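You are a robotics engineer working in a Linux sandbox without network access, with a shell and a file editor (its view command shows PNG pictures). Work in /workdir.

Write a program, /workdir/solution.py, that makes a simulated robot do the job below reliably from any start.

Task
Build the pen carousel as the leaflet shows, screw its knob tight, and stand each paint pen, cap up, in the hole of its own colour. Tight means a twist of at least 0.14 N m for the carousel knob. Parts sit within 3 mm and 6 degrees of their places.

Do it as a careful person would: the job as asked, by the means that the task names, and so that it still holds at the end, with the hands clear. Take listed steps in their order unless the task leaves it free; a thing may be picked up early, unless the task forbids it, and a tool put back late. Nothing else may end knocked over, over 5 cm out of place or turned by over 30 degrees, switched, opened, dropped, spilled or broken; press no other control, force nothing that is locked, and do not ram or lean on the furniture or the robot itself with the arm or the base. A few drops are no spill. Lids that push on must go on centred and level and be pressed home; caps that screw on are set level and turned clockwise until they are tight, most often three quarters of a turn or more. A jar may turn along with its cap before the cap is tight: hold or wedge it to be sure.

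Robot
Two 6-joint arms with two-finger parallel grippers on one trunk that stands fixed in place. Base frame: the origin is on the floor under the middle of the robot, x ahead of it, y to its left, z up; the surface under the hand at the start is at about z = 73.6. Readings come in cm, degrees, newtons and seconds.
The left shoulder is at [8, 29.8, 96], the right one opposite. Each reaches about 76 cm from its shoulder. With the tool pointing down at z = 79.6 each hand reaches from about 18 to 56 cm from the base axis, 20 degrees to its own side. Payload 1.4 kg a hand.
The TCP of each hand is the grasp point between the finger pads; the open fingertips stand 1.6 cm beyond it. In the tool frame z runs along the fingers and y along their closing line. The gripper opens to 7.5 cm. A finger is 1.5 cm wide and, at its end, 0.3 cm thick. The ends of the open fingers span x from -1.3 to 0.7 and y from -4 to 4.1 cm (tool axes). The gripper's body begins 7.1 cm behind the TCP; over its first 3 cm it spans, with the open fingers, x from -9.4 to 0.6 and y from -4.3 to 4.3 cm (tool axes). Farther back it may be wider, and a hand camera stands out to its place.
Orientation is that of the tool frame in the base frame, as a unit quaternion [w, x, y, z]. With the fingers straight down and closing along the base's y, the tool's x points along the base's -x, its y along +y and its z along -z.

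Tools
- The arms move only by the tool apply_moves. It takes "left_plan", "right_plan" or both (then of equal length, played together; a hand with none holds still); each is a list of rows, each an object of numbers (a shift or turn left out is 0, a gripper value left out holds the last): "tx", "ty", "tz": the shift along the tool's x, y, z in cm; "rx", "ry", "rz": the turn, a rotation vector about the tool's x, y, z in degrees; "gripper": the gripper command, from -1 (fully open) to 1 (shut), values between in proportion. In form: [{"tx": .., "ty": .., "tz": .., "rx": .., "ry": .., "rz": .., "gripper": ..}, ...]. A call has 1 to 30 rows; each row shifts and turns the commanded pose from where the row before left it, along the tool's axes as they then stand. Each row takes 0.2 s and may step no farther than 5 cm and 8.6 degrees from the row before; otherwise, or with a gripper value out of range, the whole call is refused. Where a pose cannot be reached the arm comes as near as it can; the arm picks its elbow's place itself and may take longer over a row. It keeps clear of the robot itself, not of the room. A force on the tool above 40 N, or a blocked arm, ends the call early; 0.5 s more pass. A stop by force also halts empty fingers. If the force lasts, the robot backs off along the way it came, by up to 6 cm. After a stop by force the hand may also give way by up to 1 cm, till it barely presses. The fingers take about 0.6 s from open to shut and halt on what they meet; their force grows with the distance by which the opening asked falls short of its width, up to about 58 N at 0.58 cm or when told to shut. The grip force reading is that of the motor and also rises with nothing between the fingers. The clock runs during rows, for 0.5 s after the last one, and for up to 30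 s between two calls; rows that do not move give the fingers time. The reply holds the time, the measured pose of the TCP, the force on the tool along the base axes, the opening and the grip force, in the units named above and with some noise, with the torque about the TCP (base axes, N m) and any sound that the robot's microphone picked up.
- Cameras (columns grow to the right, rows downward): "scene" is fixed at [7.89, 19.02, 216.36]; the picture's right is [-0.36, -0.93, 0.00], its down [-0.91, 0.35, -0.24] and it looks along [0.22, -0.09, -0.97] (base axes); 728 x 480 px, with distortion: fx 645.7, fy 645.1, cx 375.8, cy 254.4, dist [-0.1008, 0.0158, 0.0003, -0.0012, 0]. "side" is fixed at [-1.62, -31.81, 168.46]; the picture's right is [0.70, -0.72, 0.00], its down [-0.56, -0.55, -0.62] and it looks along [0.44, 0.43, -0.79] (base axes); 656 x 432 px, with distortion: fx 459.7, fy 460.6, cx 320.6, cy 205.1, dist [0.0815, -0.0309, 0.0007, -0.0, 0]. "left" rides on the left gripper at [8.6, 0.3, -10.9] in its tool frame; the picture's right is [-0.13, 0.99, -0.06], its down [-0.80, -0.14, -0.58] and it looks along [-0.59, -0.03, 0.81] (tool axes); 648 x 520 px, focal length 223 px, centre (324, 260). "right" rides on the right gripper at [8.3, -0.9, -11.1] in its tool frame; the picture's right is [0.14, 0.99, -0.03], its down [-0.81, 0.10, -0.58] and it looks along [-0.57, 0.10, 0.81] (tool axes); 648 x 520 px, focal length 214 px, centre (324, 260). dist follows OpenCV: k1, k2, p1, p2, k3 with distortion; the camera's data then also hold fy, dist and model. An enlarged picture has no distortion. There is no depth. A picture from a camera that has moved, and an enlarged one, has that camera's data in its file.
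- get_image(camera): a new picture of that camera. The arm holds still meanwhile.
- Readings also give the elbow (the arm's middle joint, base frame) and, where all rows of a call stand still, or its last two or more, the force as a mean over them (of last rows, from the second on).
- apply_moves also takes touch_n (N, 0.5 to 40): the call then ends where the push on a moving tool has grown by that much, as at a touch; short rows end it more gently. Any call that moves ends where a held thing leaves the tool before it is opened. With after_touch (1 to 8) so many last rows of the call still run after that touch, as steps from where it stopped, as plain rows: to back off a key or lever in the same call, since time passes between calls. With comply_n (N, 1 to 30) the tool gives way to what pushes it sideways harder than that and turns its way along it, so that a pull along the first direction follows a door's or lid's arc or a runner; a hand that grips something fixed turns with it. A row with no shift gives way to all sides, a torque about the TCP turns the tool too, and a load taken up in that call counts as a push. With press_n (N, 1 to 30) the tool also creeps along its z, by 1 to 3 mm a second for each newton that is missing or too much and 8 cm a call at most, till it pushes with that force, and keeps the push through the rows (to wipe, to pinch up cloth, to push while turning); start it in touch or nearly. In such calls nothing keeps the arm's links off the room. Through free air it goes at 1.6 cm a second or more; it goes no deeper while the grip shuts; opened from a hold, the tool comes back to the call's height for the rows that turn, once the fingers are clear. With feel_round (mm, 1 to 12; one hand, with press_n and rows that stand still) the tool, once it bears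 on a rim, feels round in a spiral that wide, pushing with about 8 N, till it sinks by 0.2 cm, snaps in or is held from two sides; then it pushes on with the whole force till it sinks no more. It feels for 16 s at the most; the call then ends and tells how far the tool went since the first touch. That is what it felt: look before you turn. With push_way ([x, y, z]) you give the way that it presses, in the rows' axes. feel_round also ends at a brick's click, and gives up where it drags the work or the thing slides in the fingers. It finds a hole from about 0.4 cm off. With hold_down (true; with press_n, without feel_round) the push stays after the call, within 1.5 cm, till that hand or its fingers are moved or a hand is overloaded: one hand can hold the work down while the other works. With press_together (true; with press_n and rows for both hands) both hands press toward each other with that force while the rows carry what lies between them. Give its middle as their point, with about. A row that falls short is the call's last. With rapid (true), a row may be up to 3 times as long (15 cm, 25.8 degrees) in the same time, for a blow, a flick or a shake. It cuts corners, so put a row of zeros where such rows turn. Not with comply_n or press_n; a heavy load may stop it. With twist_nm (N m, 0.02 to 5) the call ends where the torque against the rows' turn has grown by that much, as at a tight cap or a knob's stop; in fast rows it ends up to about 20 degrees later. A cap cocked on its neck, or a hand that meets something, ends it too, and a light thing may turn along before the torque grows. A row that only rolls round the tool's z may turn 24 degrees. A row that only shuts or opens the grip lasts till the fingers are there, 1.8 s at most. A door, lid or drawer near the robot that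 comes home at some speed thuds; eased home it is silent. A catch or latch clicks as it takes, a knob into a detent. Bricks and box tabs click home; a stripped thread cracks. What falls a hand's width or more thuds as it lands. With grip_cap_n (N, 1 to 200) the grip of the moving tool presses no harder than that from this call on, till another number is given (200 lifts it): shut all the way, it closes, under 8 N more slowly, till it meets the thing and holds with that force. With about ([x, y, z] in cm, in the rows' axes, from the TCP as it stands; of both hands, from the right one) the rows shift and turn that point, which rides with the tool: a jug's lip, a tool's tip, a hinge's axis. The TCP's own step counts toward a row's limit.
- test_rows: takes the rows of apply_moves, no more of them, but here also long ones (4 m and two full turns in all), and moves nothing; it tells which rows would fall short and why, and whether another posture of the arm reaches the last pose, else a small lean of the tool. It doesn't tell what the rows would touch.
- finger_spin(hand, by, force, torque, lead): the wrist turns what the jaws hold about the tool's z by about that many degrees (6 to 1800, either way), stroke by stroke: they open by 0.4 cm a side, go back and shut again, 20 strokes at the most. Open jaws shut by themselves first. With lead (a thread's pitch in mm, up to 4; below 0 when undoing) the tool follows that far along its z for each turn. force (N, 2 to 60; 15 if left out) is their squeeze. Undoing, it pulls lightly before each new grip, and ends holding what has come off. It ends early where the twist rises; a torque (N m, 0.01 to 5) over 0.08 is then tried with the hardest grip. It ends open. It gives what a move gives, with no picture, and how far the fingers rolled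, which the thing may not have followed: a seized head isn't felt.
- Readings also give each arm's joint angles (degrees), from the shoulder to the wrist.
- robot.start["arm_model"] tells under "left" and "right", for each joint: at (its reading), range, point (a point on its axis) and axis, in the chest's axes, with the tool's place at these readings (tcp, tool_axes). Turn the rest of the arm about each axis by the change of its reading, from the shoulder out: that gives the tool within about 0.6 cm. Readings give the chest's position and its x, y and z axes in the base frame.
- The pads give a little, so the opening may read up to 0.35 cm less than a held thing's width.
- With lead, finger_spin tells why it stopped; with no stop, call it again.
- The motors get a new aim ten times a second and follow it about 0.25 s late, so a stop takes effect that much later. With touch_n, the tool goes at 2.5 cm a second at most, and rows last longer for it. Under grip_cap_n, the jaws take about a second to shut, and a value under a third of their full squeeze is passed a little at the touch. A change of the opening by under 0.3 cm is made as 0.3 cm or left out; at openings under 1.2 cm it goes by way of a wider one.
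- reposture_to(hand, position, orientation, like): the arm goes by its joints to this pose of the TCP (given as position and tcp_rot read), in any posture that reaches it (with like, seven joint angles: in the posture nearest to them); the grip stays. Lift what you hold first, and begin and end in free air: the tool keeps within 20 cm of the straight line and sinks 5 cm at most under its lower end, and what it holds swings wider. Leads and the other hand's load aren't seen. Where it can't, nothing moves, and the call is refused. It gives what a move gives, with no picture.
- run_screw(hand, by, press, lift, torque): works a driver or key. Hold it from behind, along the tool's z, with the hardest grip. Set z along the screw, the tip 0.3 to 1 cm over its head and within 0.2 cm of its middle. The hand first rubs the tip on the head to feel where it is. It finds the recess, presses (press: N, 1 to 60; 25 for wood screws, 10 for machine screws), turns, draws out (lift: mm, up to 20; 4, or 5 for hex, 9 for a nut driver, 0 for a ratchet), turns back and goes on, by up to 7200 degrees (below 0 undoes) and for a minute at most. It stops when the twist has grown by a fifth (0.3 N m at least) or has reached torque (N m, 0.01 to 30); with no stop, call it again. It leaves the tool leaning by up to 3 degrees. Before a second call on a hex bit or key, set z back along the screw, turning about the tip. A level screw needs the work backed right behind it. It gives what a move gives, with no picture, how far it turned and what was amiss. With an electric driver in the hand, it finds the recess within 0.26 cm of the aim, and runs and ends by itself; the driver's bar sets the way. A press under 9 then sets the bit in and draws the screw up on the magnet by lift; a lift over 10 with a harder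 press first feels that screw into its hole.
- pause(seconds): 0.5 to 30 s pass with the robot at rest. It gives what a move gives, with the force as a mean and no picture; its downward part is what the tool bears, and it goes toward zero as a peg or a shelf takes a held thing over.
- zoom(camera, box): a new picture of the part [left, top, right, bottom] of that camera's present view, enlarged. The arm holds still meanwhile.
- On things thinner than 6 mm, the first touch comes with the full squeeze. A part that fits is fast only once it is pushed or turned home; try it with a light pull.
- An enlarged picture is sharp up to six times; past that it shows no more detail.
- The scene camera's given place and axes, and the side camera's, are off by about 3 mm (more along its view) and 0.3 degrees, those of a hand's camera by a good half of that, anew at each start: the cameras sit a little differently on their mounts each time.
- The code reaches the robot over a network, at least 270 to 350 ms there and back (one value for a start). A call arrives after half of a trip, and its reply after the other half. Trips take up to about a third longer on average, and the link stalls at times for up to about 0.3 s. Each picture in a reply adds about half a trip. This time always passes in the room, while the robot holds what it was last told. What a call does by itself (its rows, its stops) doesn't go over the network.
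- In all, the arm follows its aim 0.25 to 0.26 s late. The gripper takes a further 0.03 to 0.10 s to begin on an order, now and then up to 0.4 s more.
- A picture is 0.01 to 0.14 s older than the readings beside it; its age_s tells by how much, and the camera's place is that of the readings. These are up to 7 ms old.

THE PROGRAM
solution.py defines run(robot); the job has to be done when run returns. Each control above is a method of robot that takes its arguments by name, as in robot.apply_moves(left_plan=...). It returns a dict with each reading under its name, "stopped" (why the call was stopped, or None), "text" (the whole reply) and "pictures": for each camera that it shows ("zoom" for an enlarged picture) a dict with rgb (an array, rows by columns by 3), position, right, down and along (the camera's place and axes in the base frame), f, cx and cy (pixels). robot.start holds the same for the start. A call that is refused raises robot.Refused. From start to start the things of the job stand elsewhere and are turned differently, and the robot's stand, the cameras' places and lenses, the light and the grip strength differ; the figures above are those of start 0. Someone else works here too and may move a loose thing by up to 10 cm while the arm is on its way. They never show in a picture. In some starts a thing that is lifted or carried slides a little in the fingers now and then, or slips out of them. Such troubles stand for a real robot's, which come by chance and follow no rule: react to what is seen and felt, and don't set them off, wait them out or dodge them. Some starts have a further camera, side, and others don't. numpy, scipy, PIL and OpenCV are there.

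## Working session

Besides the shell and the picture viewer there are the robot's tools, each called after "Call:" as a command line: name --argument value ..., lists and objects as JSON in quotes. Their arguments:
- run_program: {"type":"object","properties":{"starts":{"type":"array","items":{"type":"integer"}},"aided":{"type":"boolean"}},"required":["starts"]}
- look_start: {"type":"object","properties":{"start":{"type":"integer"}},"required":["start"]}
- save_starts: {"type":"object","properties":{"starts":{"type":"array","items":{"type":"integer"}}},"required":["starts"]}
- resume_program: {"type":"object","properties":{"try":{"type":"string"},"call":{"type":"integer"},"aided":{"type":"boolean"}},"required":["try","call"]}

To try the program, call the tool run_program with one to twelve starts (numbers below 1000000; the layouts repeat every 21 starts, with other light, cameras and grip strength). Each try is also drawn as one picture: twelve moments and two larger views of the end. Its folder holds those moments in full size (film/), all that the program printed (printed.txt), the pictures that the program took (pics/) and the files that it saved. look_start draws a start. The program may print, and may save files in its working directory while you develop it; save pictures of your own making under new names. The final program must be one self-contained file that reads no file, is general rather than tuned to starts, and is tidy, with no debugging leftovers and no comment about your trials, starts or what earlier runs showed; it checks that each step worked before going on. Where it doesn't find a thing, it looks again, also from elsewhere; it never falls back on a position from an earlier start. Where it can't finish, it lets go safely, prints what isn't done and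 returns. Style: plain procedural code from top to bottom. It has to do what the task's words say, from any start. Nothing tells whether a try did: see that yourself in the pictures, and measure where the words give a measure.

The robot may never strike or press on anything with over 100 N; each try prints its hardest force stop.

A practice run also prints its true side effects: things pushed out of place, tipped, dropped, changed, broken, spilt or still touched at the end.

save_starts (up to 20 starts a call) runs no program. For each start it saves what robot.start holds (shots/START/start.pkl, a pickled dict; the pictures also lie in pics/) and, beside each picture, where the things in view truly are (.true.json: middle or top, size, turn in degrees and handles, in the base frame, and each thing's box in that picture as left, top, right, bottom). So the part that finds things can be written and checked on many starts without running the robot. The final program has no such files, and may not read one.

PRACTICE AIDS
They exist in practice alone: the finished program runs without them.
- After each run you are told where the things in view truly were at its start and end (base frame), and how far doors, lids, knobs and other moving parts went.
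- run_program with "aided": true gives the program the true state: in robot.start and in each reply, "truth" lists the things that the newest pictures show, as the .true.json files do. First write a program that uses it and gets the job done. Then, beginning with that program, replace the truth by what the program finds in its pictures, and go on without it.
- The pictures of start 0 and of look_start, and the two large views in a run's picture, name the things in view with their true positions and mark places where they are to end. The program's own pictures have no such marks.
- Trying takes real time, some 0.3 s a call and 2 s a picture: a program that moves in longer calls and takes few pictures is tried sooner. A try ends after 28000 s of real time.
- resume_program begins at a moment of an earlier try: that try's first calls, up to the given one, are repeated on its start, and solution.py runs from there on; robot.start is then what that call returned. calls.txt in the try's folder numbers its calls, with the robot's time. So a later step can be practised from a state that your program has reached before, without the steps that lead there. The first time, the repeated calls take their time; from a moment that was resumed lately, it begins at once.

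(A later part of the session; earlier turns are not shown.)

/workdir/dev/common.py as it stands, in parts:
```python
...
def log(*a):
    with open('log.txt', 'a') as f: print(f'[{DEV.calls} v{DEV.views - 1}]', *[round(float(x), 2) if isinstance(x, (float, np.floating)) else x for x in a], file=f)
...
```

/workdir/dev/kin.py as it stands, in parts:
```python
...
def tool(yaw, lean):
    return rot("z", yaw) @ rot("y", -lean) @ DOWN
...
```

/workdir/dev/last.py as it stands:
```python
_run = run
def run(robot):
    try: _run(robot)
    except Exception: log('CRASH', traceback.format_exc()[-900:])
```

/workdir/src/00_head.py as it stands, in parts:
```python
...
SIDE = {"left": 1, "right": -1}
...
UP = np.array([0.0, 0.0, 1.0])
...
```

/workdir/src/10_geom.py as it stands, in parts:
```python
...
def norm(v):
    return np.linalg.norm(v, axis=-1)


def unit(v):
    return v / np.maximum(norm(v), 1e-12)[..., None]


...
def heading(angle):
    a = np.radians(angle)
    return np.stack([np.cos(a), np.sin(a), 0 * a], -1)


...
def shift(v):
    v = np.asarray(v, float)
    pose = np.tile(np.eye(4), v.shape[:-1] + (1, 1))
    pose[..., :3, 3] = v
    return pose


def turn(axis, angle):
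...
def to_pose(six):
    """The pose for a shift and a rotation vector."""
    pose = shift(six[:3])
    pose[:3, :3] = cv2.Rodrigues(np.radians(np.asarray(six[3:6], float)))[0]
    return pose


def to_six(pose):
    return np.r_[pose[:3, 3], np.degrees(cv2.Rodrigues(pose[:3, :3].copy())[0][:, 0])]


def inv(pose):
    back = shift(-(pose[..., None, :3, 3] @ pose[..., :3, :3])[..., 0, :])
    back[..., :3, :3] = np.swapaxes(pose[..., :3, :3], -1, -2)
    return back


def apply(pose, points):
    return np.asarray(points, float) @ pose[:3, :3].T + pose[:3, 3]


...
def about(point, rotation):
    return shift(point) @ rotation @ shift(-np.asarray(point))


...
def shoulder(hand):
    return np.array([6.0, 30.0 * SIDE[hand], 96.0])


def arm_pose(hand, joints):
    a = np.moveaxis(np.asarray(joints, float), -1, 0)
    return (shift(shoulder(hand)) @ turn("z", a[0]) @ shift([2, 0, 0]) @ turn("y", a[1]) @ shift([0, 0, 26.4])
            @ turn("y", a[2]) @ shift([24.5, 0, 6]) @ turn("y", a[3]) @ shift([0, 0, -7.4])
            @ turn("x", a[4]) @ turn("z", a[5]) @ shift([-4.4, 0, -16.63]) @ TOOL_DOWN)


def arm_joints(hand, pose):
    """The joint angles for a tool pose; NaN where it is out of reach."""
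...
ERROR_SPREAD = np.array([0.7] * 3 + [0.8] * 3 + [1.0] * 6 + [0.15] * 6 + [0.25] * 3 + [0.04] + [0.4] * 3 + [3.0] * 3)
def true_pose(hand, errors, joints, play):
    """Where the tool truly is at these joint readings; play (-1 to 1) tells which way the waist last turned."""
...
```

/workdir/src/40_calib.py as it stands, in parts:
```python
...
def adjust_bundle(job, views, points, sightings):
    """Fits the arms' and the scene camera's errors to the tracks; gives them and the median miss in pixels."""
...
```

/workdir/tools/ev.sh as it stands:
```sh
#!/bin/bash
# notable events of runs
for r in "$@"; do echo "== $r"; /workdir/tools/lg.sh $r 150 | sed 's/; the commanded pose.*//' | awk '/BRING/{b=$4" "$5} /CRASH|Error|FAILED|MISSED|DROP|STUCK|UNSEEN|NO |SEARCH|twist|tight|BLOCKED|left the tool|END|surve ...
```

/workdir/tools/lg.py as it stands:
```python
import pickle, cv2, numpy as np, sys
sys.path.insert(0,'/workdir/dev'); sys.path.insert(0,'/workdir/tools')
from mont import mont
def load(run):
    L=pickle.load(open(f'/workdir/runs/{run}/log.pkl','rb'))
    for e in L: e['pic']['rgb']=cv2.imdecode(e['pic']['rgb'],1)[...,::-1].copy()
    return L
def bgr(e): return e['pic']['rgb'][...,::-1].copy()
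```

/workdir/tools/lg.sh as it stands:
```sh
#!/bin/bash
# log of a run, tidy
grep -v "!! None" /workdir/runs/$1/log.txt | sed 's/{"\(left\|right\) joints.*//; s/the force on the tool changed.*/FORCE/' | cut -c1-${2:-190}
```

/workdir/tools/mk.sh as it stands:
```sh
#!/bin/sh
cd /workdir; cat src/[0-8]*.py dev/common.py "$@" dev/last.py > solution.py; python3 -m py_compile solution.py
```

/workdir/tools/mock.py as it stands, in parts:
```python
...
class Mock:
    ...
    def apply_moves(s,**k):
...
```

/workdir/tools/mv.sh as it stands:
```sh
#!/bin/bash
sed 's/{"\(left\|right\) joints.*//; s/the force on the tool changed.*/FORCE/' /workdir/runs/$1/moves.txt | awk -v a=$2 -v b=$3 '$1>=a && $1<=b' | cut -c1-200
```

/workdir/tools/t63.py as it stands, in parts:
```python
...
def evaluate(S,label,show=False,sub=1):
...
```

```bash
cd /workdir/tools && export OPENBLAS_NUM_THREADS=1 && cat > t69.py <<'E'
from off import *
from scipy.optimize import least_squares
F=pickle.load(open('free.pkl','rb'))
def base_part(h,e,J,pl):
    e=e.copy();e[:3]=0;return true_pose(h,e,J,pl)
def old(h,e,J,pl,k): return true_pose(h,e,J,pl)
def reach(J):
    upper, fore = np.radians(J[:,1]),np.radians(J[:,1]+J[:,2])
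    return heading(J[:,0])*(26.4*np.sin(upper)+24.5*np.cos(fore)+6*np.sin(fore))[:,None]+np.outer(26.4*np.cos(upper)-24.5*np.sin(fore)+6*np.cos(fore),UP)
def simple(h,e,J,pl,k):
    s=np.minimum(1,(J[:,2]+76+10*k[1])/(45+10*k[0]));return shift(np.outer(s,e[:3]))@base_part(h,e,J,pl)
def analytic(h,e,J,pl,k):
    b=e[:3];w=reach(J)@unit(b)
    s=np.minimum(1,(45+10*k[0])*np.sin(np.radians(J[:,2]+76.2-k[1]*np.sign(w)*3.8*norm(b)))/abs(w));return shift(np.outer(s,b))@base_part(h,e,J,pl)
def step(h,J,b,K,p):
    dq=(arm_joints(h,shift(1e-4*b)@arm_pose(h,J))-J)*1e4
    return dq*np.minimum(1,K*norm(b)/np.linalg.norm(dq,p,axis=1))[:,None]
def joint_read(h,e,J,pl,k): return base_part(h,e,J+step(h,J,e[:3],4.6+k[0],2),pl)
def joint_true(h,e,J,pl,k,p=2):
    Q=J
    for _ in range(4): Q=J+step(h,Q,e[:3],4.6+k[0],p)
    return base_part(h,e,Q,pl)
def joint_true_max(h,e,J,pl,k): return joint_true(h,e,J,pl,k,np.inf)
def six(P,T):
    D=inv(P)@T;return np.c_[D[:,:3,3],np.degrees(D[:,[2,0,1],[1,2,0]]-D[:,[1,2,0],[2,0,1]])/4]
S=ERROR_SPREAD*2;S[9:12]=4;S[:3]=2
if __name__=='__main__':
  for model in (old,simple,analytic,joint_read,joint_true,joint_true_max):
    for key in [('73','left'),('67','left'),('81','left'),('73','right'),('67','right')]:
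        h=key[1];J=np.array([f[0] for f in F[key]]);pl=np.array([f[1] for f in F[key]]);T=np.array([f[2] for f in F[key]])
        x=np.r_[.1*np.ones(28),0,0]
        for m in (old,model):
            res=lambda x:np.nan_to_num(six(m(h,x[:28],J,pl,x[28:]),T))
            x=least_squares(lambda x:np.r_[res(x).ravel()/.1,x[:28]/S,x[28:]],x).x
        print(model.__name__,key,res(x).std(0),'max %.2f'%norm(res(x)[:,:3]).max(),'k',x[28:],x[:3],x[6:12])
E
python t69.py
```

```text
old ('73', 'left') [0.27 0.27 0.23 0.07 0.08 0.05] max 1.09 k [0. 0.] [-2.25 -0.21  1.24] [ 0.36 -0.6   3.11 -9.19 -0.43  0.23]
old ('67', 'left') [0.12 0.15 0.05 0.07 0.07 0.08] max 0.72 k [0. 0.] [ 1.82  0.19 -1.06] [-0.35  0.49 -0.87  6.15  1.43 -0.94]
old ('81', 'left') [0.1  0.08 0.13 0.05 0.04 0.05] max 0.81 k [0. 0.] [-0.91  0.08  0.17] [-0.08  0.36  0.52 -3.9  -1.35  0.08]
old ('73', 'right') [0.07 0.12 0.06 0.07 0.06 0.04] max 0.57 k [0. 0.] [ 1.06 -0.12 -0.29] [-0.5   0.8  -0.2   3.63  1.7  -0.84]
old ('67', 'right') [0.06 0.04 0.05 0.03 0.04 0.03] max 0.33 k [0. 0.] [-0.72  0.16 -0.08] [ 0.06  0.41  0.67 -2.05 -0.73 -0.5 ]
simple ('73', 'left') [0.14 0.16 0.16 0.06 0.06 0.05] max 0.71 k [-0.31  0.29] [-2.56 -0.05  0.38] [ 0.12 -0.05  1.26 -7.16 -0.23  0.3 ]
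simple ('67', 'left') [0.12 0.13 0.06 0.07 0.07 0.08] max 0.56 k [2.27 1.93] [ 1.86  0.07 -0.39] [-0.25  0.61  0.51  4.53  1.38 -1.04]
simple ('81', 'left') [0.06 0.08 0.08 0.05 0.04 0.04] max 0.35 k [-1.97  0.  ] [-1.03  0.14  0.42] [-0.12  0.7   0.75 -4.3  -1.3   0.1 ]
simple ('73', 'right') [0.07 0.12 0.07 0.07 0.06 0.04] max 0.49 k [1.44 2.41] [ 1.04 -0.07 -0.  ] [-0.56  0.77  0.28  3.07  1.74 -0.8 ]
simple ('67', 'right') [0.06 0.04 0.05 0.03 0.04 0.03] max 0.33 k [-1.38  1.42] [-0.72  0.16 -0.08] [ 0.06  0.41  0.67 -2.06 -0.73 -0.5 ]
analytic ('73', 'left') [0.08 0.06 0.07 0.06 0.06 0.04] max 0.23 k [-0.9  0.5] [-2.62 -0.15  0.64] [ 0.19  0.12  1.59 -7.61 -0.38  0.19]
analytic ('67', 'left') [0.12 0.1  0.07 0.07 0.07 0.07] max 0.52 k [0.21 0.73] [ 1.88  0.17 -0.62] [-0.34  0.67  0.25  5.02  1.45 -0.97]
analytic ('81', 'left') [0.06 0.07 0.06 0.05 0.04 0.04] max 0.35 k [0.7  0.28] [-1.05  0.12  0.56] [-0.11  0.79  0.96 -4.56 -1.32  0.09]
analytic ('73', 'right') [0.06 0.09 0.06 0.07 0.06 0.04] max 0.31 k [ 0.27 -0.51] [ 1.11 -0.14 -0.34] [-0.49  0.66 -0.19  3.75  1.69 -0.86]
analytic ('67', 'right') [0.06 0.04 0.05 0.04 0.04 0.03] max 0.32 k [1.76 1.22] [-0.75  0.16  0.1 ] [ 0.06  0.6   0.96 -2.43 -0.73 -0.49]
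joint_read ('73', 'left') [0.07 0.06 0.07 0.07 0.06 0.05] max 0.22 k [-0.53  0.  ] [-2.52 -0.18  0.7 ] [ 0.18  0.06  1.47 -7.39 -0.31  0.16]
joint_read ('67', 'left') [0.11 0.1  0.06 0.07 0.06 0.08] max 0.52 k [0.13 0.  ] [ 1.94  0.14 -0.66] [-0.33  0.82  0.12  5.2   1.51 -0.98]
joint_read ('81', 'left') [0.06 0.07 0.06 0.05 0.04 0.04] max 0.36 k [0.38 0.  ] [-1.02  0.11  0.56] [-0.11  0.74  0.95 -4.51 -1.31  0.07]
joint_read ('73', 'right') [0.06 0.09 0.06 0.07 0.06 0.04] max 0.33 k [1.21 0.  ] [ 1.15 -0.12 -0.32] [-0.49  0.72 -0.17  3.77  1.68 -0.87]
joint_read ('67', 'right') [0.06 0.04 0.05 0.04 0.04 0.03] max 0.32 k [2.04 0.  ] [-0.72  0.16  0.16] [ 0.06  0.58  1.09 -2.53 -0.73 -0.5 ]
joint_true ('73', 'left') [0.08 0.08 0.1  0.07 0.07 0.06] max 0.34 k [-0.89  0.  ] [-2.41 -0.05  0.53] [ 0.1  -0.31  1.87 -7.55 -0.23  0.22]
joint_true ('67', 'left') [0.12 0.12 0.08 0.07 0.06 0.08] max 0.56 k [0.07 0.  ] [ 1.82  0.21 -0.97] [-0.37  0.95 -0.37  5.6   1.59 -0.99]
joint_true ('81', 'left') [0.06 0.07 0.07 0.05 0.04 0.04] max 0.32 k [0.18 0.  ] [-1.03  0.15  0.53] [-0.14  0.73  0.95 -4.53 -1.3   0.09]
joint_true ('73', 'right') [0.06 0.09 0.07 0.07 0.06 0.04] max 0.33 k [0.96 0.  ] [ 1.09 -0.16 -0.51] [-0.47  0.8  -0.56  4.11  1.64 -0.85]
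joint_true ('67', 'right') [0.06 0.04 0.05 0.03 0.04 0.03] max 0.32 k [2.14 0.  ] [-0.74  0.15  0.03] [ 0.07  0.55  0.85 -2.29 -0.75 -0.49]
joint_true_max ('73', 'left') [0.09 0.08 0.08 0.07 0.08 0.05] max 0.29 k [-1.84  0.  ] [-2.38 -0.06  0.61] [ 0.09 -0.31  2.11 -7.7  -0.24  0.22]
joint_true_max ('67', 'left') [0.12 0.12 0.08 0.07 0.06 0.08] max 0.56 k [-0.84  0.  ] [ 1.82  0.21 -0.93] [-0.37  0.97 -0.3   5.52  1.59 -0.99]
joint_true_max ('81', 'left') [0.06 0.07 0.07 0.05 0.04 0.04] max 0.33 k [-0.72  0.  ] [-1.03  0.15  0.51] [-0.14  0.72  0.9  -4.47 -1.29  0.09]
joint_true_max ('73', 'right') [0.06 0.09 0.07 0.07 0.06 0.04] max 0.33 k [0.09 0.  ] [ 1.09 -0.16 -0.47] [-0.47  0.82 -0.51  4.05  1.64 -0.86]
joint_true_max ('67', 'right') [0.06 0.04 0.05 0.03 0.04 0.03] max 0.33 k [1.33 0.  ] [-0.74  0.15 -0.04] [ 0.06  0.49  0.72 -2.13 -0.75 -0.5 ]
```

```bash
cd /workdir/tools && export OPENBLAS_NUM_THREADS=1 && cat > t70.py <<'E'
from t69 import *
keys=list(F);data=[]
for key in keys:
    f=[a for a in F[key] if a[3]>60];data.append((key[1],np.array([a[0] for a in f]),np.array([a[1] for a in f]),np.array([a[2] for a in f])))
def mk(fun): return lambda h,e,J,pl,k: shift(np.outer(fun(e[:3],J,k,e),e[:3]))@base_part(h,e,J,pl)
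sin=lambda a:np.sin(np.radians(a))
def rate(b,J): return 57.3*1.25*abs(reach(J)@b)/(26.4*25.2*sin(J[:,2]+76.2))+1e-9
M={'prop':mk(lambda b,J,k,e:np.minimum(1,(4.6+k[0])*norm(b)/rate(b,J))),
'affine':mk(lambda b,J,k,e:np.minimum(1,((3+k[0])*norm(b)+3+k[1])/rate(b,J))),
'signed':mk(lambda b,J,k,e:np.minimum(1,((3+k[0])*norm(b)+3+k[1]+k[2]*np.sign(reach(J)@b))/rate(b,J))),
'power':mk(lambda b,J,k,e:np.minimum(1,(4.6+k[0])*norm(b)/rate(b,J))**(1+.3*k[1])),
'xonly':mk(lambda b,J,k,e:np.minimum(1,(J[:,2]+76+10*k[1])/(50+10*k[0])/np.maximum(np.cos(np.radians(J[:,0])),.1))),
'simple':simple}
X=[least_squares(lambda x:np.r_[six(old(h,x,J,pl,0),T).ravel()/.1,x/S],.1*np.ones(28)).x for h,J,pl,T in data]
for name,m in M.items():
    res=lambda x:[six(m(h,x[3+28*i:31+28*i],J,pl,x[:3]),T) for i,(h,J,pl,T) in enumerate(data)]
    r=least_squares(lambda x:np.r_[np.vstack(res(x)).ravel()/.1,x[3:]/np.tile(S,6),x[:3]*.3],np.r_[0,0,0,np.ravel(X)],max_nfev=12);x=r.x
    print(name,'cost %.0f'%r.cost,'k',x[:3],'rms',np.array([np.sqrt((norm(a[:,:3])**2).mean()) for a in res(x)]),'max',np.array([norm(a[:,:3]).max() for a in res(x)]),flush=True)
    if name=='affine':
        for (h,J,pl,T),a in zip(data,res(x)):
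            for i in np.argsort(-norm(a[:,:3]))[:3]: W=(turn('z',-J[i,0])@T[i])[:3,:3];print('    ',h,J[i].round(0),pl[i],W@a[i,:3],2*W@a[i,3:])
E
python t70.py
```

```text
prop cost 308 k [ 0.23 -0.    0.  ] rms [0.17 0.09 0.14 0.12 0.1  0.08] max [0.58 0.18 0.31 0.31 0.22 0.24]
affine cost 297 k [ 0.16  0.26 -0.  ] rms [0.17 0.08 0.14 0.12 0.1  0.08] max [0.62 0.14 0.32 0.34 0.24 0.24]
     left [-43.  49. -50. -38.  -8. -97.] -1.0 [-0.56 -0.09 -0.25] [ 0.38 -0.62  0.45]
     left [-11.  44. -39. -16.   6. -87.] 1.0 [-0.24  0.28 -0.03] [-0.16  0.37  0.26]
     left [ -4.  44. -35.  -9. -49.  67.] 1.0 [-0.14  0.26 -0.05] [-0.08  0.04  0.5 ]
     right [ 47.  50. -51. -11.  17. -69.] 1.0 [-0.04  0.13 -0.02] [-0.06  0.01  0.  ]
     right [ 15.   0.   5. -14.  10.  -1.] 1.0 [-0.13  0.   -0.01] [-0.05 -0.09  0.03]
     right [ 49.  48. -51. -13.  24. -54.] 1.0 [-0.05  0.11  0.02] [0.   0.03 0.09]
     left [-50.  64. -66. -24.  19. -90.] -1.0 [-0.25 -0.2   0.02] [-0.22  0.06 -0.03]
     left [-45.  26.   6. -53. -21.  75.] 1.0 [ 0.08 -0.13 -0.19] [0.16 0.22 0.04]
     left [ -48.   49.  -47.  -11.   -0. -100.] -1.0 [-0.1   0.2   0.03] [-0.16 -0.27  0.1 ]
     right [-10.  54. -44. -24.  32. -76.] -1.0 [-0.32  0.08 -0.1 ] [-0.09 -0.47 -0.15]
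     right [ 25. -12.  27. -38. -43.  85.] -1.0 [-0.09  0.01 -0.17] [-0.06 -0.2   0.05]
     right [ 51.  54. -61. -23. -21. -33.] -1.0 [ 0.02 -0.19 -0.03] [-0.01  0.04 -0.03]
     left [ -28.   60.  -65.  -14.   -8. -103.] 1.0 [ 0.02  0.04 -0.23] [-0.17  0.31  0.05]
     left [-48.  60. -61. -12.  46. -55.] -1.0 [-0.18 -0.04  0.03] [-0.04 -0.03  0.03]
     left [-12.  16.   4. -56. -18. -23.] -1.0 [0.13 0.08 0.07] [ 0.04  0.19 -0.02]
     right [ 38.  43. -41. -16.  14.  81.] 1.0 [0.02 0.24 0.01] [-0.71 -0.01 -0.09]
     right [ -9.  -3.  11. -39. -19. -30.] 1.0 [0.05 0.09 0.14] [-0.04  0.15 -0.05]
     right [ -7.  34. -20. -10.  14. -83.] -1.0 [ 0.13 -0.09 -0.01] [ 0.05  0.15 -0.07]
signed cost 290 k [-0.35  0.97 -1.1 ] rms [0.16 0.07 0.14 0.12 0.1  0.08] max [0.59 0.13 0.32 0.31 0.28 0.24]
power cost 308 k [0.24 0.02 0.  ] rms [0.17 0.09 0.14 0.12 0.1  0.08] max [0.58 0.18 0.31 0.31 0.22 0.25]
xonly cost 351 k [0.38 0.71 0.  ] rms [0.15 0.11 0.16 0.15 0.14 0.08] max [0.54 0.24 0.31 0.35 0.41 0.24]
simple cost 507 k [-0.18  0.84  0.  ] rms [0.17 0.11 0.28 0.16 0.14 0.08] max [0.51 0.25 0.66 0.46 0.46 0.24]
```

```bash
cd /workdir/tools && export OPENBLAS_NUM_THREADS=1 && cat > t71.py <<'E'
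import off
from off import *
from scipy.optimize import least_squares
F=pickle.load(open('free.pkl','rb'))
D={r:pickle.load(open(f'/workdir/runs/025_start{r}/tracks.pkl','rb')) for r in ('67','73','81')}
old_true=off.true_pose
def make(gain5=0,pitch=0):
  def new_true(hand, errors, joints, play):
    joints = np.asarray(joints, float)
    upper, fore, wrist = np.radians(np.moveaxis(np.cumsum(joints[..., 1:4], -1), -1, 0))
    on_wrist = -12 * np.sin(wrist)
    on_elbow = on_wrist + 34 * np.cos(fore) + 8 * np.sin(fore)
    load = np.stack([on_elbow / 50 + np.sin(upper), on_elbow / 50, on_wrist / 12], -1)
    bent = joints * (1 + (errors[12:18]+[0,0,0,0,gain5,0]) / 50) + errors[6:12]
    bent[..., 1:4] += (errors[18:21] + [0.3, 0.1, 0.3]) * load
    bent[..., 0] -= (errors[21] + 0.1) * play
    reach=(turn('z',joints[...,0])@turn('y',joints[...,1]+joints[...,2]/2+37))[...,:3,2]
    fade=np.minimum(1,1.73*np.sin(np.radians(joints[...,2]/2+38))/(abs(reach@unit(errors[:3]))+1e-9))
    return shift(np.multiply.outer(fade,errors[:3]))@about(shoulder(hand), to_pose(np.r_[0,0,0,errors[3:6]+[0,pitch,0]])) @ arm_pose(hand, bent) @ to_pose(errors[22:])
  return new_true
def spread(base=([.7]*3,[.8]*3),offs=[1]*6,gains=[.15]*6,sag=[.25]*3,play=.04,tool=([.4]*3,[3]*3)): return np.r_[base[0],base[1],offs,gains,sag,play,tool[0],tool[1]]
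def go(label,f,S,extra=0):
    off.true_pose=f;off.ERROR_SPREAD=S;R=[]
    for r,(job,views,(pts,s)) in D.items():
        use=list(range(33))+[33+36*h+k for h in (0,1) for k in (1,3,5)[:extra]]
        s=s[np.isin(s[:,0],use)];c=np.bincount(s[:,1].astype(int),minlength=len(pts));s=s[c[s[:,1].astype(int)]>2].copy()
        ids,s[:,1]=np.unique(s[:,1],return_inverse=True);s[:,0]=np.searchsorted(use,s[:,0])
        u,miss=off.adjust_bundle(job,[views[i] for i in use],pts[ids.astype(int)],s)
        P=[f(h,e,np.array([a[0] for a in F[r,h]]),np.array([a[1] for a in F[r,h]]))[:,:3,3] for h,e in zip(SIDE,u[:-6].reshape(2,-1))]
        T=[np.array([a[2][:3,3] for a in F[r,h]]) for h in SIDE]
        G=to_pose(least_squares(lambda x:np.r_[np.ravel([apply(to_pose(x),p[:12]-[40,0,90])+[40,0,90]-t[:12] for p,t in zip(P,T)]),x[3:]],np.zeros(6)).x)
        for h,p,t in zip(SIDE,P,T):
            d=norm(apply(G,p-[40,0,90])+[40,0,90]-t)[12:][np.array([a[3]>60 for a in F[r,h]])[12:]];R.append((np.sqrt((d**2).mean()),d.max()))
    R=np.array(R);print(label.ljust(12),'rms',R[:,0],'%.3f'%R[:,0].mean(),'max',R[:,1],flush=True)
if __name__=='__main__':
    go('old',old_true,spread());go('old+2',old_true,spread(),2)
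    W=[1,1,1,3,3,3]
    go('new',make(),spread());go('new wide',make(),spread(offs=W));go('gain',make(-.4),spread(offs=W));go('gain pitch',make(-.4,-.6),spread(offs=W))
    S2=spread(base=([1.2,.3,.3],[.3,.8,.3]),offs=[.7,.7,.7,3,3,3],tool=([.3]*3,[.3]*3))
    go('S2',make(-.4),S2);go('S2+1',make(-.4),S2,1);go('S2+2',make(-.4),S2,2);go('S2+3',make(-.4),S2,3)
E
python t71.py
cat > t72.py <<'E'
import t63,t71,off
from t71 import *
S2=spread(base=([1.2,.3,.3],[.3,.8,.3]),offs=[.7,.7,.7,3,3,3],tool=([.3]*3,[.3]*3))
off.true_pose=make();t63.evaluate(spread(),'new')
off.true_pose=make(-.4);t63.evaluate(S2,'S2',True)
E
python t72.py
```

```text
old          rms [0.32 0.18 0.86 0.28 0.26 0.13] 0.338 max [0.95 0.41 2.12 0.72 0.94 0.41]
old+2        rms [0.29 0.16 0.77 0.26 0.26 0.11] 0.309 max [0.76 0.34 1.95 0.55 0.99 0.34]
new          rms [0.39 0.17 0.78 0.23 0.35 0.15] 0.346 max [0.8  0.44 1.42 0.54 0.68 0.42]
new wide     rms [0.27 0.17 0.55 0.24 0.26 0.2 ] 0.283 max [0.66 0.43 1.16 0.55 0.8  0.44]
gain         rms [0.25 0.15 0.56 0.22 0.29 0.14] 0.267 max [0.7  0.34 1.18 0.5  0.55 0.4 ]
gain pitch   rms [0.28 0.14 0.57 0.23 0.25 0.18] 0.273 max [0.7  0.39 1.2  0.52 0.94 0.4 ]
S2           rms [0.35 0.15 0.65 0.2  0.38 0.15] 0.313 max [0.76 0.39 1.42 0.54 0.68 0.4 ]
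S2+1         rms [0.33 0.14 0.29 0.26 0.25 0.14] 0.237 max [0.8  0.38 0.93 0.48 0.87 0.38]
S2+2         rms [0.25 0.15 0.24 0.3  0.24 0.12] 0.217 max [0.66 0.42 0.61 0.52 0.85 0.33]
S2+3         rms [0.24 0.23 0.23 0.26 0.25 0.14] 0.227 max [0.53 0.56 0.55 0.51 0.94 0.3 ]
new miss 0.2874 rms 0.1334 med 0.1097 max 0.309 worst rms 0.222 (array([-0.5 , -0.42,  0.06]), np.float64(0.5307933282205815))
S2 miss 0.2812 rms 0.1287 med 0.1078 max 0.284 worst rms 0.225 (array([-0.62, -0.44,  0.21]), np.float64(0.7113990595413053))
 mean [-0.04  0.   -0.04 -0.02 -0.68  0.    0.    0.17 -0.05  0.   -0.1   0.78 -0.   -0.01 -0.   -0.03 -0.03  0.    0.04  0.01  0.06 -0.01  0.07  0.07  0.01 -0.01 -0.04 -0.01]
 std  [1.02 0.19 0.14 0.14 0.38 0.07 0.39 0.33 0.36 2.17 1.5  1.8  0.07 0.06 0.06 0.06 0.06 0.05 0.08 0.06 0.08 0.02 0.16 0.11 0.17 0.12 0.13 0.02]
```

```bash
cd /workdir/tools && export OPENBLAS_NUM_THREADS=1 && cat > t73.py <<'E'
from t69 import *
keys=list(F);data=[]
for key in keys:
    f=[a for a in F[key] if a[3]>60];data.append((key[1],np.array([a[0] for a in f]),np.array([a[1] for a in f]),np.array([a[2] for a in f])))
np.set_printoptions(precision=2)
for (h,J,pl,T),key in list(zip(data,keys))[:1]+list(zip(data,keys))[3:4]:
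    k=J[:,2]>-22
    x=least_squares(lambda x:np.r_[six(old(h,x,J[k],pl[k],0),T[k]).ravel()/.1,x/S],.1*np.ones(28)).x
    print(key,x)
    P=old(h,x,J,pl,0)
    for i in np.argsort(J[:,2]):
        W=turn('z',-J[i,0])[:3,:3]
        print(J[i].round(0),pl[i].round(1),'at',P[i,:3,3].round(0),'d',(T[i]-P[i])[:3,3],'rot',W@to_six(T[i]@inv(P[i]))[3:]) if J[i,2]<-10 or norm((T[i]-P[i])[:3,3])>.15 else 0
E
python t73.py
```

```text
('67', 'left') [ 1.99  0.18 -0.75  0.42 -0.34 -0.26 -0.4   0.03  0.03  5.35  1.39 -0.99  0.05  0.07  0.01 -0.09 -0.42 -0.03 -0.06 -0.    0.27  0.01  0.04  0.25  0.19 -0.18 -0.01  1.18]
[-52.  48. -51. -32.   2.  92.] -1.0 at [ 40. -18.  98.] d [-0.11  0.07 -0.01] rot [-0.01  0.11  0.14]
[-43.  49. -50. -38.  -8. -97.] -1.0 at [ 54. -10.  98.] d [-0.66  0.42 -0.32] rot [ 0.42 -0.49  0.56]
[-44.  48. -49. -11. -30.  -1.] -1.0 at [34. -6. 96.] d [-0.37  0.2  -0.08] rot [-0.04  0.26  0.48]
[-43.  41. -43. -16.  -8.  32.] -1.0 at [38. -4. 98.] d [-0.09  0.01 -0.07] rot [ 0.12  0.08 -0.02]
[-34.  39. -43. -32.   2. -68.] -1.0 at [ 55.   4. 101.] d [-0.13  0.03  0.01] rot [-0.04  0.22  0.12]
[-49.  39. -43. -11. -12.   7.] -1.0 at [33. -4. 98.] d [-0.1  -0.07 -0.04] rot [ 0.14  0.14 -0.07]
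[-38.  45. -42. -10.   1.  -8.] -1.0 at [42.  5. 94.] d [-0.22  0.12 -0.03] rot [0.05 0.16 0.2 ]
[-11.  44. -39. -16.   6. -87.] 1.0 at [56. 27. 95.] d [-0.59  0.42  0.  ] rot [-0.12  0.49  0.42]
[-39.  42. -39. -20. -20.  30.] -1.0 at [39. -4. 96.] d [-0.2   0.09 -0.05] rot [0.09 0.1  0.03]
[-22.  42. -37. -14. -14.  -0.] 1.0 at [45. 11. 94.] d [-0.34  0.23 -0.03] rot [0.08 0.18 0.44]
[ -4.  44. -35.  -9. -49.  67.] 1.0 at [ 49.  12. 100.] d [-0.36  0.33 -0.02] rot [-0.08  0.14  0.57]
[-46.  37. -32. -27.   4. -20.] -1.0 at [42. -0. 96.] d [-0.08 -0.11  0.02] rot [ 0.05  0.1  -0.06]
[-25.  36. -32. -38. -27. 101.] -1.0 at [ 51.  -3. 102.] d [-0.1   0.04 -0.  ] rot [ 0.02 -0.02  0.09]
[-31.  38. -31. -41. -32. 100.] 1.0 at [ 47.  -8. 101.] d [-0.09  0.01  0.01] rot [-0.03 -0.01 -0.01]
[ -6.  35. -31. -22.  18. -75.] 1.0 at [55. 34. 99.] d [-0.24  0.01 -0.05] rot [0.01 0.03 0.1 ]
[-25.  32. -30. -27.  -6. 105.] -1.0 at [ 50.   3. 100.] d [-0.   -0.02 -0.01] rot [ 0.08  0.02 -0.02]
[-34.  38. -27. -25. -12. -57.] -1.0 at [45.  5. 92.] d [-0.1  0.  -0. ] rot [ 0.09  0.13 -0.08]
[-28.  36. -26. -33.  15. -66.] -1.0 at [54. 15. 97.] d [-0.07 -0.01 -0.03] rot [ 0.06 -0.   -0.03]
[-50.  38. -24. -37.   3.  61.] -1.0 at [37. -9. 91.] d [-0.03  0.04 -0.02] rot [ 0.08  0.08 -0.  ]
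[-16.  38. -16. -36. -37.  13.] 1.0 at [45.  8. 91.] d [-0.06  0.02 -0.06] rot [0.04 0.   0.11]
[-26.  27. -15. -42.  21.  34.] -1.0 at [50. 14. 96.] d [0.05 0.01 0.04] rot [-0.09  0.01 -0.08]
[ -8.  23. -13. -36.   4.  10.] -1.0 at [49. 25. 97.] d [-0.    0.02  0.04] rot [-0.09 -0.   -0.04]
('73', 'right') [ 1.16 -0.07 -0.23 -0.26 -0.77 -0.35 -0.55  0.37  0.32  3.44  1.71 -0.93  0.06 -0.01  0.02  0.03 -0.38 -0.03  0.14  0.09  0.1  -0.01 -0.02  0.23  0.11  0.05 -0.1   1.11]
[ 61.  55. -65. -11.   0.  -0.] 1.0 at [31. 13. 96.] d [ 0.04 -0.11 -0.08] rot [-0.01  0.04 -0.03]
[ 51.  54. -61. -23. -21. -33.] -1.0 at [44. 10. 96.] d [-0.06 -0.17 -0.04] rot [ 0.02 -0.01 -0.06]
[ 54.  55. -56. -42. -20.  84.] 1.0 at [51. 14. 99.] d [-0.02 -0.04 -0.01] rot [ 0.01 -0.05  0.05]
[ 43.  54. -56. -22.   8.  85.] 1.0 at [49.  6. 94.] d [-0.2  -0.08 -0.03] rot [-0.03  0.05 -0.01]
[ 40.  47. -54. -17. -11.  50.] 1.0 at [50. -3. 99.] d [-0.11 -0.04 -0.05] rot [ 0.06 -0.13  0.19]
[ 38.  51. -51. -13.  -7. -13.] 1.0 at [45. -2. 93.] d [-0.08 -0.08 -0.07] rot [ 0.14 -0.11  0.22]
[ 31.  54. -46. -31.  46. -83.] 1.0 at [46. 10. 99.] d [-0.39 -0.02  0.02] rot [0.26 0.12 0.14]
[ 54.  50. -45. -35. -28.  90.] 1.0 at [50.  8. 97.] d [0.07 0.01 0.04] rot [-0.03 -0.01  0.05]
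[-10.  54. -44. -24.  32. -76.] -1.0 at [ 60. -28.  94.] d [-0.65  0.22 -0.05] rot [-0.11 -0.52 -0.07]
[ 35.  38. -38.  -8. -14.  54.] 0.8 at [ 45. -12.  99.] d [ 0.05 -0.09 -0.02] rot [ 0.14 -0.1   0.12]
[ 16.  38. -38. -16.  17. -82.] -1.0 at [ 50.  -8. 100.] d [-0.05 -0.08  0.04] rot [-0.09  0.04 -0.14]
[ 51.  34. -37. -18.  14. -36.] 1.0 at [ 30.   9. 102.] d [ 0.   -0.    0.04] rot [0.   0.09 0.02]
[-11.  37. -37. -14.  10.  67.] -1.0 at [ 51. -40.  97.] d [ 0.13 -0.06  0.04] rot [-0.08  0.07  0.11]
[ -5.  39. -36. -21.   5.  67.] -1.0 at [ 54. -37.  96.] d [ 0.19 -0.06  0.02] rot [0.   0.16 0.16]
[ 47.  39. -35. -44.  24.  26.] -1.0 at [41. 13. 98.] d [ 0.05 -0.1  -0.04] rot [ 0.01 -0.04  0.  ]
[ 21.  45. -35. -16.  20. -62.] -1.0 at [46. -5. 94.] d [-0.02 -0.07  0.02] rot [-0.04  0.01 -0.08]
[  6.  34. -34. -21.   9.  96.] 1.0 at [ 56. -27. 100.] d [ 0.21 -0.05 -0.07] rot [-0.01  0.18  0.17]
[ -9.  34. -32. -11.  16. -60.] -1.0 at [ 50. -29. 101.] d [-0.02  0.04 -0.04] rot [-0.12 -0.09  0.12]
[ 50.  40. -32. -38. -28. 103.] -1.0 at [ 51.   3. 100.] d [0.03 0.05 0.01] rot [-0.02 -0.01  0.09]
[ 32.  39. -30. -22.  42. -83.] -1.0 at [ 39.   7. 101.] d [-0.03 -0.02  0.04] rot [0.08 0.07 0.04]
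[ 61.  32. -26. -12.  -2. -23.] 1.0 at [25.  4. 96.] d [0.05 0.02 0.03] rot [-0.01  0.01  0.06]
[ 41.  28. -20. -33.  -4. -10.] -1.0 at [41. -1. 97.] d [0.01 0.02 0.07] rot [0.06 0.06 0.06]
[ 51.  27. -19. -36.  11. -73.] 1.0 at [32. 11. 99.] d [-0.06 -0.04 -0.16] rot [-0.09 -0.17  0.02]
```

```bash
cd /workdir && grep -c "" /dev/null; grep -a "STUCK" runs/02[0134]*/log.txt | cut -c1-120; for r in 73 79; do grep -a -B4 -A5 BLOCKED runs/024_start$r/log.txt | cut -c1-190; done; tools/mv.sh 024_start73 636 649 | cut -c1-230;  tools/mv.sh 024_start79 627 638 | cut -c1-230; tools/ev.sh 024_start81 024_start82 024_start97 | cut -c1-170
```

```text
0
runs/020_start42/log.txt:[423 v90]   STUCK 2 [0.79 1.35 4.26]
runs/020_start42/log.txt:[867 v275]   STUCK 2 [ 1.55 -0.91  4.55]
runs/020_start50/log.txt:[429 v108]   STUCK 2 [ 1.37 -1.01  4.18]
runs/020_start50/log.txt:[481 v122]   STUCK 2 [ 1.39 -1.08  4.14]
runs/020_start50/log.txt:[490 v124]   STUCK 2 [ 1.35 -1.14  4.19]
runs/020_start50/log.txt:[499 v126]   STUCK 2 [ 1.42 -1.18  4.2 ]
runs/020_start50/log.txt:[528 v134]   STUCK 0 [ 2.05 -1.38 11.72]
runs/020_start50/log.txt:[538 v136]   STUCK 2 [ 0.91 -0.9   3.18]
runs/020_start50/log.txt:[543 v138]   STUCK 0 [ 1.39 -1.5  11.4 ]
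runs/020_start50/log.txt:[570 v146]   STUCK 0 [ 0.68 -0.63 12.39]
runs/020_start50/log.txt:[581 v148]   STUCK 2 [ 1.2  -0.65  3.76]
runs/020_start50/log.txt:[587 v150]   STUCK 0 [ 1.91 -0.7  10.72]
runs/020_start50/log.txt:[615 v158]   STUCK 0 [ 1.14 -0.55 11.02]
runs/020_start50/log.txt:[625 v160]   STUCK 2 [ 1.4  -1.    2.25]
runs/020_start50/log.txt:[635 v162]   STUCK 2 [ 1.31 -1.01  2.26]
runs/020_start50/log.txt:[645 v164]   STUCK 2 [ 1.62 -0.9   4.14]
runs/020_start50/log.txt:[676 v172]   STUCK 0 [ 1.67  1.61 10.23]
runs/020_start50/log.txt:[685 v174]   STUCK 2 [1.69 1.02 2.32]
runs/020_start50/log.txt:[695 v176]   STUCK 2 [1.59 0.82 2.29]
runs/020_start50/log.txt:[706 v178]   STUCK 2 [0.76 0.44 4.36]
runs/020_start50/log.txt:[716 v180]   STUCK 2 [2.01 0.13 2.23]
runs/020_start50/log.txt:[749 v188]   STUCK 2 [1.51 0.97 2.32]
runs/020_start50/log.txt:[754 v190]   STUCK 0 [ 2.52  1.74 10.76]
runs/020_start50/log.txt:[759 v192]   STUCK 0 [ 2.2   1.99 11.09]
runs/020_start50/log.txt:[769 v194]   STUCK 2 [1.47 1.33 4.16]
runs/020_start50/log.txt:[779 v196]   STUCK 2 [2.29 0.22 2.14]
runs/020_start50/log.txt:[816 v204]   STUCK 2 [1.3  1.08 2.23]
runs/020_start50/log.txt:[821 v206]   STUCK 0 [ 0.92  2.21 11.41]
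runs/020_start50/log.txt:[826 v208]   STUCK 0 [ 1.24  1.17 11.05]
[637 v140] done black pen tries 1 cpu 77.94 wall 2564.71 MB 255
[637 v140] BRING grey pen home_sites
[637 v140]  plan ('left', 50, 0.0, 3.0, 'colour wheel', array([45.09,  7.51, 77.94]))
[642 v142]   sighted grey pen l [0.63] moved [ 0.11 -0.15  0.25] [-0.99 -0.15  0.  ] 
[648 v142]   BLOCKED [-0.2  -0.09  4.23]
[648 v142]   NO PICK gap 3.11
[714 v180]  SEARCH grey pen True (array([ 47.51, -17.53,  75.24]), array([0., 0., 1.]), '')
[714 v180]  plan ('right', 45, 0.0, 3.0, 'colour wheel', array([45.09,  7.51, 77.94]))
[719 v182]   sighted grey pen r [0.69 0.64] moved [ 0.04 -0.05  0.07] [ 0.09 -0.15 -0.  ] 
[725 v183]   sighted colour wheel s [0.71] moved [-0.03  0.05 -0.26] [-0.    0.   -0.33] truth d[ 0.12 -0.03 -0.54] tilt 0
[628 v139] done black pen tries 1 cpu 92.42 wall 2910.57 MB 247
[628 v139] BRING grey pen home_sites
[628 v139]  plan ('left', 45, 0.0, 3.0, 'colour wheel', array([47.69, 29.35, 77.88]))
[633 v141]   sighted grey pen l [0.73 0.61] moved [-0.34  0.12  0.21] [1.13 0.89 0.01] 
[637 v141]   BLOCKED [ 0.05 -0.24  6.82]
[637 v141]   NO PICK gap 3.27
[704 v178]  SEARCH grey pen True (array([59.29,  3.94, 75.05]), array([0., 0., 1.]), '')
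[704 v178]  plan ('left', 50, 0.0, 3.0, 'colour wheel', array([47.69, 29.35, 77.88]))
[710 v180]   sighted grey pen l [0.75 0.62] moved [-0.16  0.18 -0.01] [0.63 1.14 0.01] 
[717 v181]   sighted colour wheel s [0.68] moved [-0.09  0.05 -0.11] [-0.    0.   -0.46] truth d[-0.16  0.23  0.12] tilt 0
636 l 3  [47.93, 9.01, 93.32] lag [ 0.03 -0.24  0.39] F [-0.1, -0.9, -0.9] M [-0.01, -0.04, 0.03] gap 1.99 0.1   
638 l 14  [48.2, -15.02, 93.97] lag [-0.07 -0.46  0.79] F [3.0, -2.3, 0.6] M [0.04, 0.02, 0.03] gap 3.11 0.1   
639 l 5  [47.9, -15.93, 95.28] lag [ 0.09  0.32 -0.52] F [-1.3, 0.8, -0.9] M [-0.01, -0.02, -0.01] gap 3.11 0.0   
641 l 4  [47.84, -16.04, 90.19] lag [ 0.12  0.48 -0.6 ] F [0.7, 0.0, -0.2] M [-0.02, -0.01, 0.0] gap 3.11 0.1   
643 l 1 {'touch_n': 6} [47.87, -16.01, 89.48] lag [ 0.19  0.38 -0.58] F [0.5, 0.8, 0.6] M [0.0, 0.01, -0.06] gap 3.11 0.0   
644 l 5 {'touch_n': 6} [48.14, -15.99, 87.57] lag [ 0.11  0.68 -1.06] F [-1.6, 0.1, 0.0] M [-0.01, 0.01, 0.03] gap 3.11 0.0 [ 0.04 -0.38  1.09]  
645 l 1  [47.88, -15.64, 88.27] lag [0.37 0.32 0.22] F [-1.0, 1.5, -1.1] M [0.02, -0.03, -0.01] gap 3.11 0.0   
646 l 1 {'touch_n': 6} [48.0, -15.85, 89.14] lag [ 0.19  0.35 -0.24] F [0.3, -0.6, -0.9] M [0.0, -0.01, -0.01] gap 3.11 0.0   
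647 l 5 {'touch_n': 6} [48.2, -15.85, 87.83] lag [ 0.13  0.59 -1.07] F [0.4, 0.1, 0.7] M [0.03, -0.04, 0.04] gap 3.11 0.1 [ 0.02 -0.31  1.36]  
648 l 2  [47.87, -15.72, 90.71] lag [0.47 0.44 0.02] F [-2.8, 3.4, -0.4] M [-0.06, -0.06, 0.0] gap 3.11 0.0   
649 l 30  [38.0, 42.91, 100.84] lag [0.28 0.47 0.13] F [-0.5, -1.5, -2.3] M [0.01, -0.02, 0.03] gap 3.11 0.1   
627 l 3  [47.75, 32.09, 96.52] lag [-0.09 -0.09  0.3 ] F [0.8, -0.2, 0.0] M [-0.02, -0.03, 0.02] gap 2.16 0.1   
629 l 17  [59.26, 4.23, 96.61] lag [-0.22 -0.55  0.79] F [2.5, -0.7, 0.7] M [-0.01, 0.01, -0.01] gap 3.27 0.0   
630 l 5  [59.02, 3.39, 97.54] lag [-0.06  0.12 -0.14] F [1.24, -0.28, 0.16] M [0.04, 0.01, 0.01] gap 3.27 0.1   
632 l 4  [59.2, 3.21, 93.53] lag [-0.24  0.28 -1.32] F [-0.5, -0.4, 0.1] M [-0.05, 0.02, 0.0] gap 3.27 0.1   
634 l 1 {'touch_n': 6} [59.01, 3.34, 92.63] lag [-0.24  0.19 -1.12] F [-0.7, 0.0, 0.0] M [-0.03, 0.01, 0.0] gap 3.27 0.0   
635 l 1  [58.91, 3.42, 93.97] lag [-0.14  0.12 -0.46] F [-2.9, -0.2, -0.1] M [-0.03, -0.03, 0.02] gap 3.27 0.1   
636 l 2 {'touch_n': 6} [59.02, 3.27, 92.83] lag [-0.22  0.32 -1.32] F [-0.1, -0.2, -0.6] M [0.03, 0.04, -0.02] gap 3.27 0.1   
637 l 2  [58.81, 3.31, 95.94] lag [-0.02  0.3  -0.44] F [3.1, -0.9, -0.3] M [0.0, 0.0, -0.03] gap 3.27 0.1   
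638 l 30  [31.94, 57.06, 101.63] lag [-0.22  0.14  0.11] F [-0.4, -0.8, -0.2] M [0.0, -0.02, 0.0] gap 3.27 0.1   
== 024_start81
knob home_sites: [361 v77]   final twist 0.24 20
knob home_sites: [364 v78] tightened True 104
orange pen: [414 v90]   UNSEEN colour wheel l [0.] moved [-0.23 -0.14 -0.04] [ 0.    0.   -0.55] truth d[ 0.08 -0.45  0.34] tilt 0
yellow pen: [441 v96]   UNSEEN colour wheel l [0.04] moved [-0.42 -0.16  0.41] [ 0.    0.   -2.68] truth d[-0.1  -0.47  0.79] tilt 0
yellow pen: [447 v96]   MISSED 5 [ 0.34 -0.25  0.38]
yellow pen: [453 v98]   UNSEEN colour wheel l [0.] moved [-0.15 -0.65 -0.28] [ 0.    0.   -1.71] truth d[ 0.17 -0.97  0.1 ] tilt 0
white pen: [717 v153] END []
== 024_start82
knob home_sites: [350 v77]   final twist 0.23 20
knob home_sites: [353 v78] tightened True 102
orange pen: [412 v90]   MISSED 4 [0.11 0.06 0.45]
white pen: [715 v153] END []
== 024_start97
knob home_sites: [360 v77]   final twist 0.23 20
knob home_sites: [363 v78] tightened True 109
green pen: [466 v102]   UNSEEN colour wheel r [0.12] moved [-0.29 -0.57  0.27] [-0.01 -0.02 -2.84] truth d[-0.5  -0.52  0.47] tilt 0
grey pen: [672 v144]   MISSED 4 [ 0.32 -0.27  0.62]
grey pen: [684 v146]   MISSED 3 [ 0.25 -0.24  0.64]
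grey pen: [697 v148]   MISSED 5 [ 0.22 -0.2   0.45]
grey pen: [709 v150]   MISSED 4 [ 0.31 -0.29  0.56]
white pen: [754 v159] END []
```

```bash
cd /workdir && cat > dev/e11.py <<'E'

def do_job(job):
    r = job.robot.r
    def go(label, rows, **k):
        a = r.apply_moves(left_plan=rows, **k)
        log(label, a['left_position'], a['left_tcp_rot'], a['stopped'], [l for l in a['text'].splitlines() if not l.startswith(('left_', 'right_', 'chest', 't:')) and 'joints allow' not in l][:4])
    go('up', [dict(tz=-1)] * 2)
    go('out', [dict(tx=-3)] * 12)
    go('still', [dict(tx=0)] * 2)
    go('back', [dict(tx=3)] * 8)
    go('down', [dict(tz=2)] * 5)
    go('to shoulder', [dict(tx=2)] * 11)
    go('away', [dict(tx=-2)] * 5)
    go('up', [dict(tz=-2)] * 4)
    go('roll', [dict(rz=8)] * 19)
    go('unroll', [dict(rz=-8)] * 19)
    return 'experiment'
E
tools/mk.sh dev/e11.py
```

```text
(no output)
```

Call:
run_program --starts '[67]' --aided true

```text
start 67: the program ran to its end; ended at 23 s after 10 calls; force stops 0; side effects: none; picture: runs/026_start67/film.png
truly, at the start (base frame, cm): thrust bearing middle [36.6, 22.9, 74.8], turned -53.0 degrees; pen tray middle [54.7, 25.5, 75.3], turned -120.0 degrees; short spacer middle [45.0, 20.6, 75.0], turned -33.0 degrees; colour wheel middle [54.4, -4.2, 75.6], turned 3.0 degrees; long spacer middle [37.0, -6.7, 75.5], turned -110.0 degrees; nib dish middle [44.0, 35.5, 75.0], turned -172.0 degrees; brass collar middle [38.6, 4.6, 74.8], turned -86.0 degrees; red paint pen middle [53.2, 41.6, 81.0], turned 4.0 degrees; orange paint pen middle [54.2, -19.1, 81.0], turned -123.0 degrees; yellow paint pen middle [53.4, 46.2, 81.0], turned -30.0 degrees; green paint pen middle [58.0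, -21.6, 81.0], turned 143.0 degrees; teal paint pen middle [55.5, -25.5, 81.0], turned 101.0 degrees; blue paint pen middle [48.7, 46.4, 81.0], turned 30.0 degrees; purple paint pen middle [51.6, -22.9, 81.0], turned 55.0 degrees; pink paint pen middle [57.8, 41.5, 81.0], turned -116.0 degrees; brown paint pen middle [47.7, -20.4, 81.0], turned 35.0 degrees
truly, at the end (base frame, cm): thrust bearing middle [36.6, 22.9, 74.8], turned -53.0 degrees; pen tray middle [54.7, 25.5, 75.3], turned -120.0 degrees; short spacer middle [45.0, 20.6, 75.0], turned -33.0 degrees; colour wheel middle [54.4, -4.2, 75.6], turned 3.0 degrees; long spacer middle [37.0, -6.7, 75.5], turned -110.0 degrees; nib dish middle [44.0, 35.5, 75.0], turned -172.0 degrees; brass collar middle [38.6, 4.6, 74.8], turned -86.0 degrees; red paint pen middle [53.2, 41.6, 81.0], turned 4.0 degrees; orange paint pen middle [54.2, -19.1, 81.0], turned -123.0 degrees; yellow paint pen middle [53.4, 46.2, 81.0], turned -30.0 degrees; green paint pen middle [58.0, -21.6, 81.0], turned 143.0 degrees; teal paint pen middle [55.5, -25.5, 81.0], turned 101.0 degrees; blue paint pen middle [48.7, 46.4, 81.0], turned 30.0 degrees; purple paint pen middle [51.6, -22.9, 81.0], turned 55.0 degrees; pink paint pen middle [57.8, 41.5, 81.0], turned -116.0 degrees; brown paint pen middle [47.7, -20.4, 81.0], turned 35.0 degrees
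Not done: experiment
```

```bash
cd /workdir && cut -c1-700 runs/026_start67/log.txt
```

```text
[0 v-1] up [29.06, 26.84, 98.48] [0.004, -0.001, 1.0, -0.004] None []
[0 v-1] out [46.18, 26.61, 98.41] [0.052, -0.002, 0.999, -0.006] None ['left hand out of reach, approached as far as the arm can: row 6 (row 6: joint 4 at its end (1 is at the shoulder); short by 2.9 cm and 0.0 degrees)']
[0 v-1] still [46.17, 26.59, 98.41] [0.052, -0.002, 0.999, -0.006] None []
[0 v-1] back [20.24, 26.85, 98.3] [0.008, -0.001, 1.0, -0.004] None []
[0 v-1] down [20.48, 26.68, 90.89] [0.011, 0.0, 1.0, -0.005] None ["left hand out of reach, approached as far as the arm can: row 4 (row 4: the arm would meet the robot's body; short by 0.5 cm and 0.0 degrees)"]
[0 v-1] to shoulder [20.3, 26.73, 90.83] [0.01, 0.0, 1.0, -0.004] None ["left hand out of reach, approached as far as the arm can: row 1 (row 1: the arm would meet the robot's body; short by 1.9 cm and 0.0 degrees)"]
[0 v-1] away [30.34, 26.72, 90.91] [0.014, -0.001, 1.0, -0.005] None []
[0 v-1] up [29.99, 26.78, 98.72] [0.006, -0.001, 1.0, -0.003] None []
[0 v-1] roll [30.08, 26.73, 98.91] [0.006, 0.919, 0.394, 0.005] None ['left hand out of reach, approached as far as the arm can: row 18 (row 18: joint 6 at its end (1 is at the shoulder); short by 0.1 cm and 8.0 degrees)']
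[0 v-1] unroll [30.12, 26.67, 98.92] [0.008, -0.148, 0.989, -0.003] None []
```

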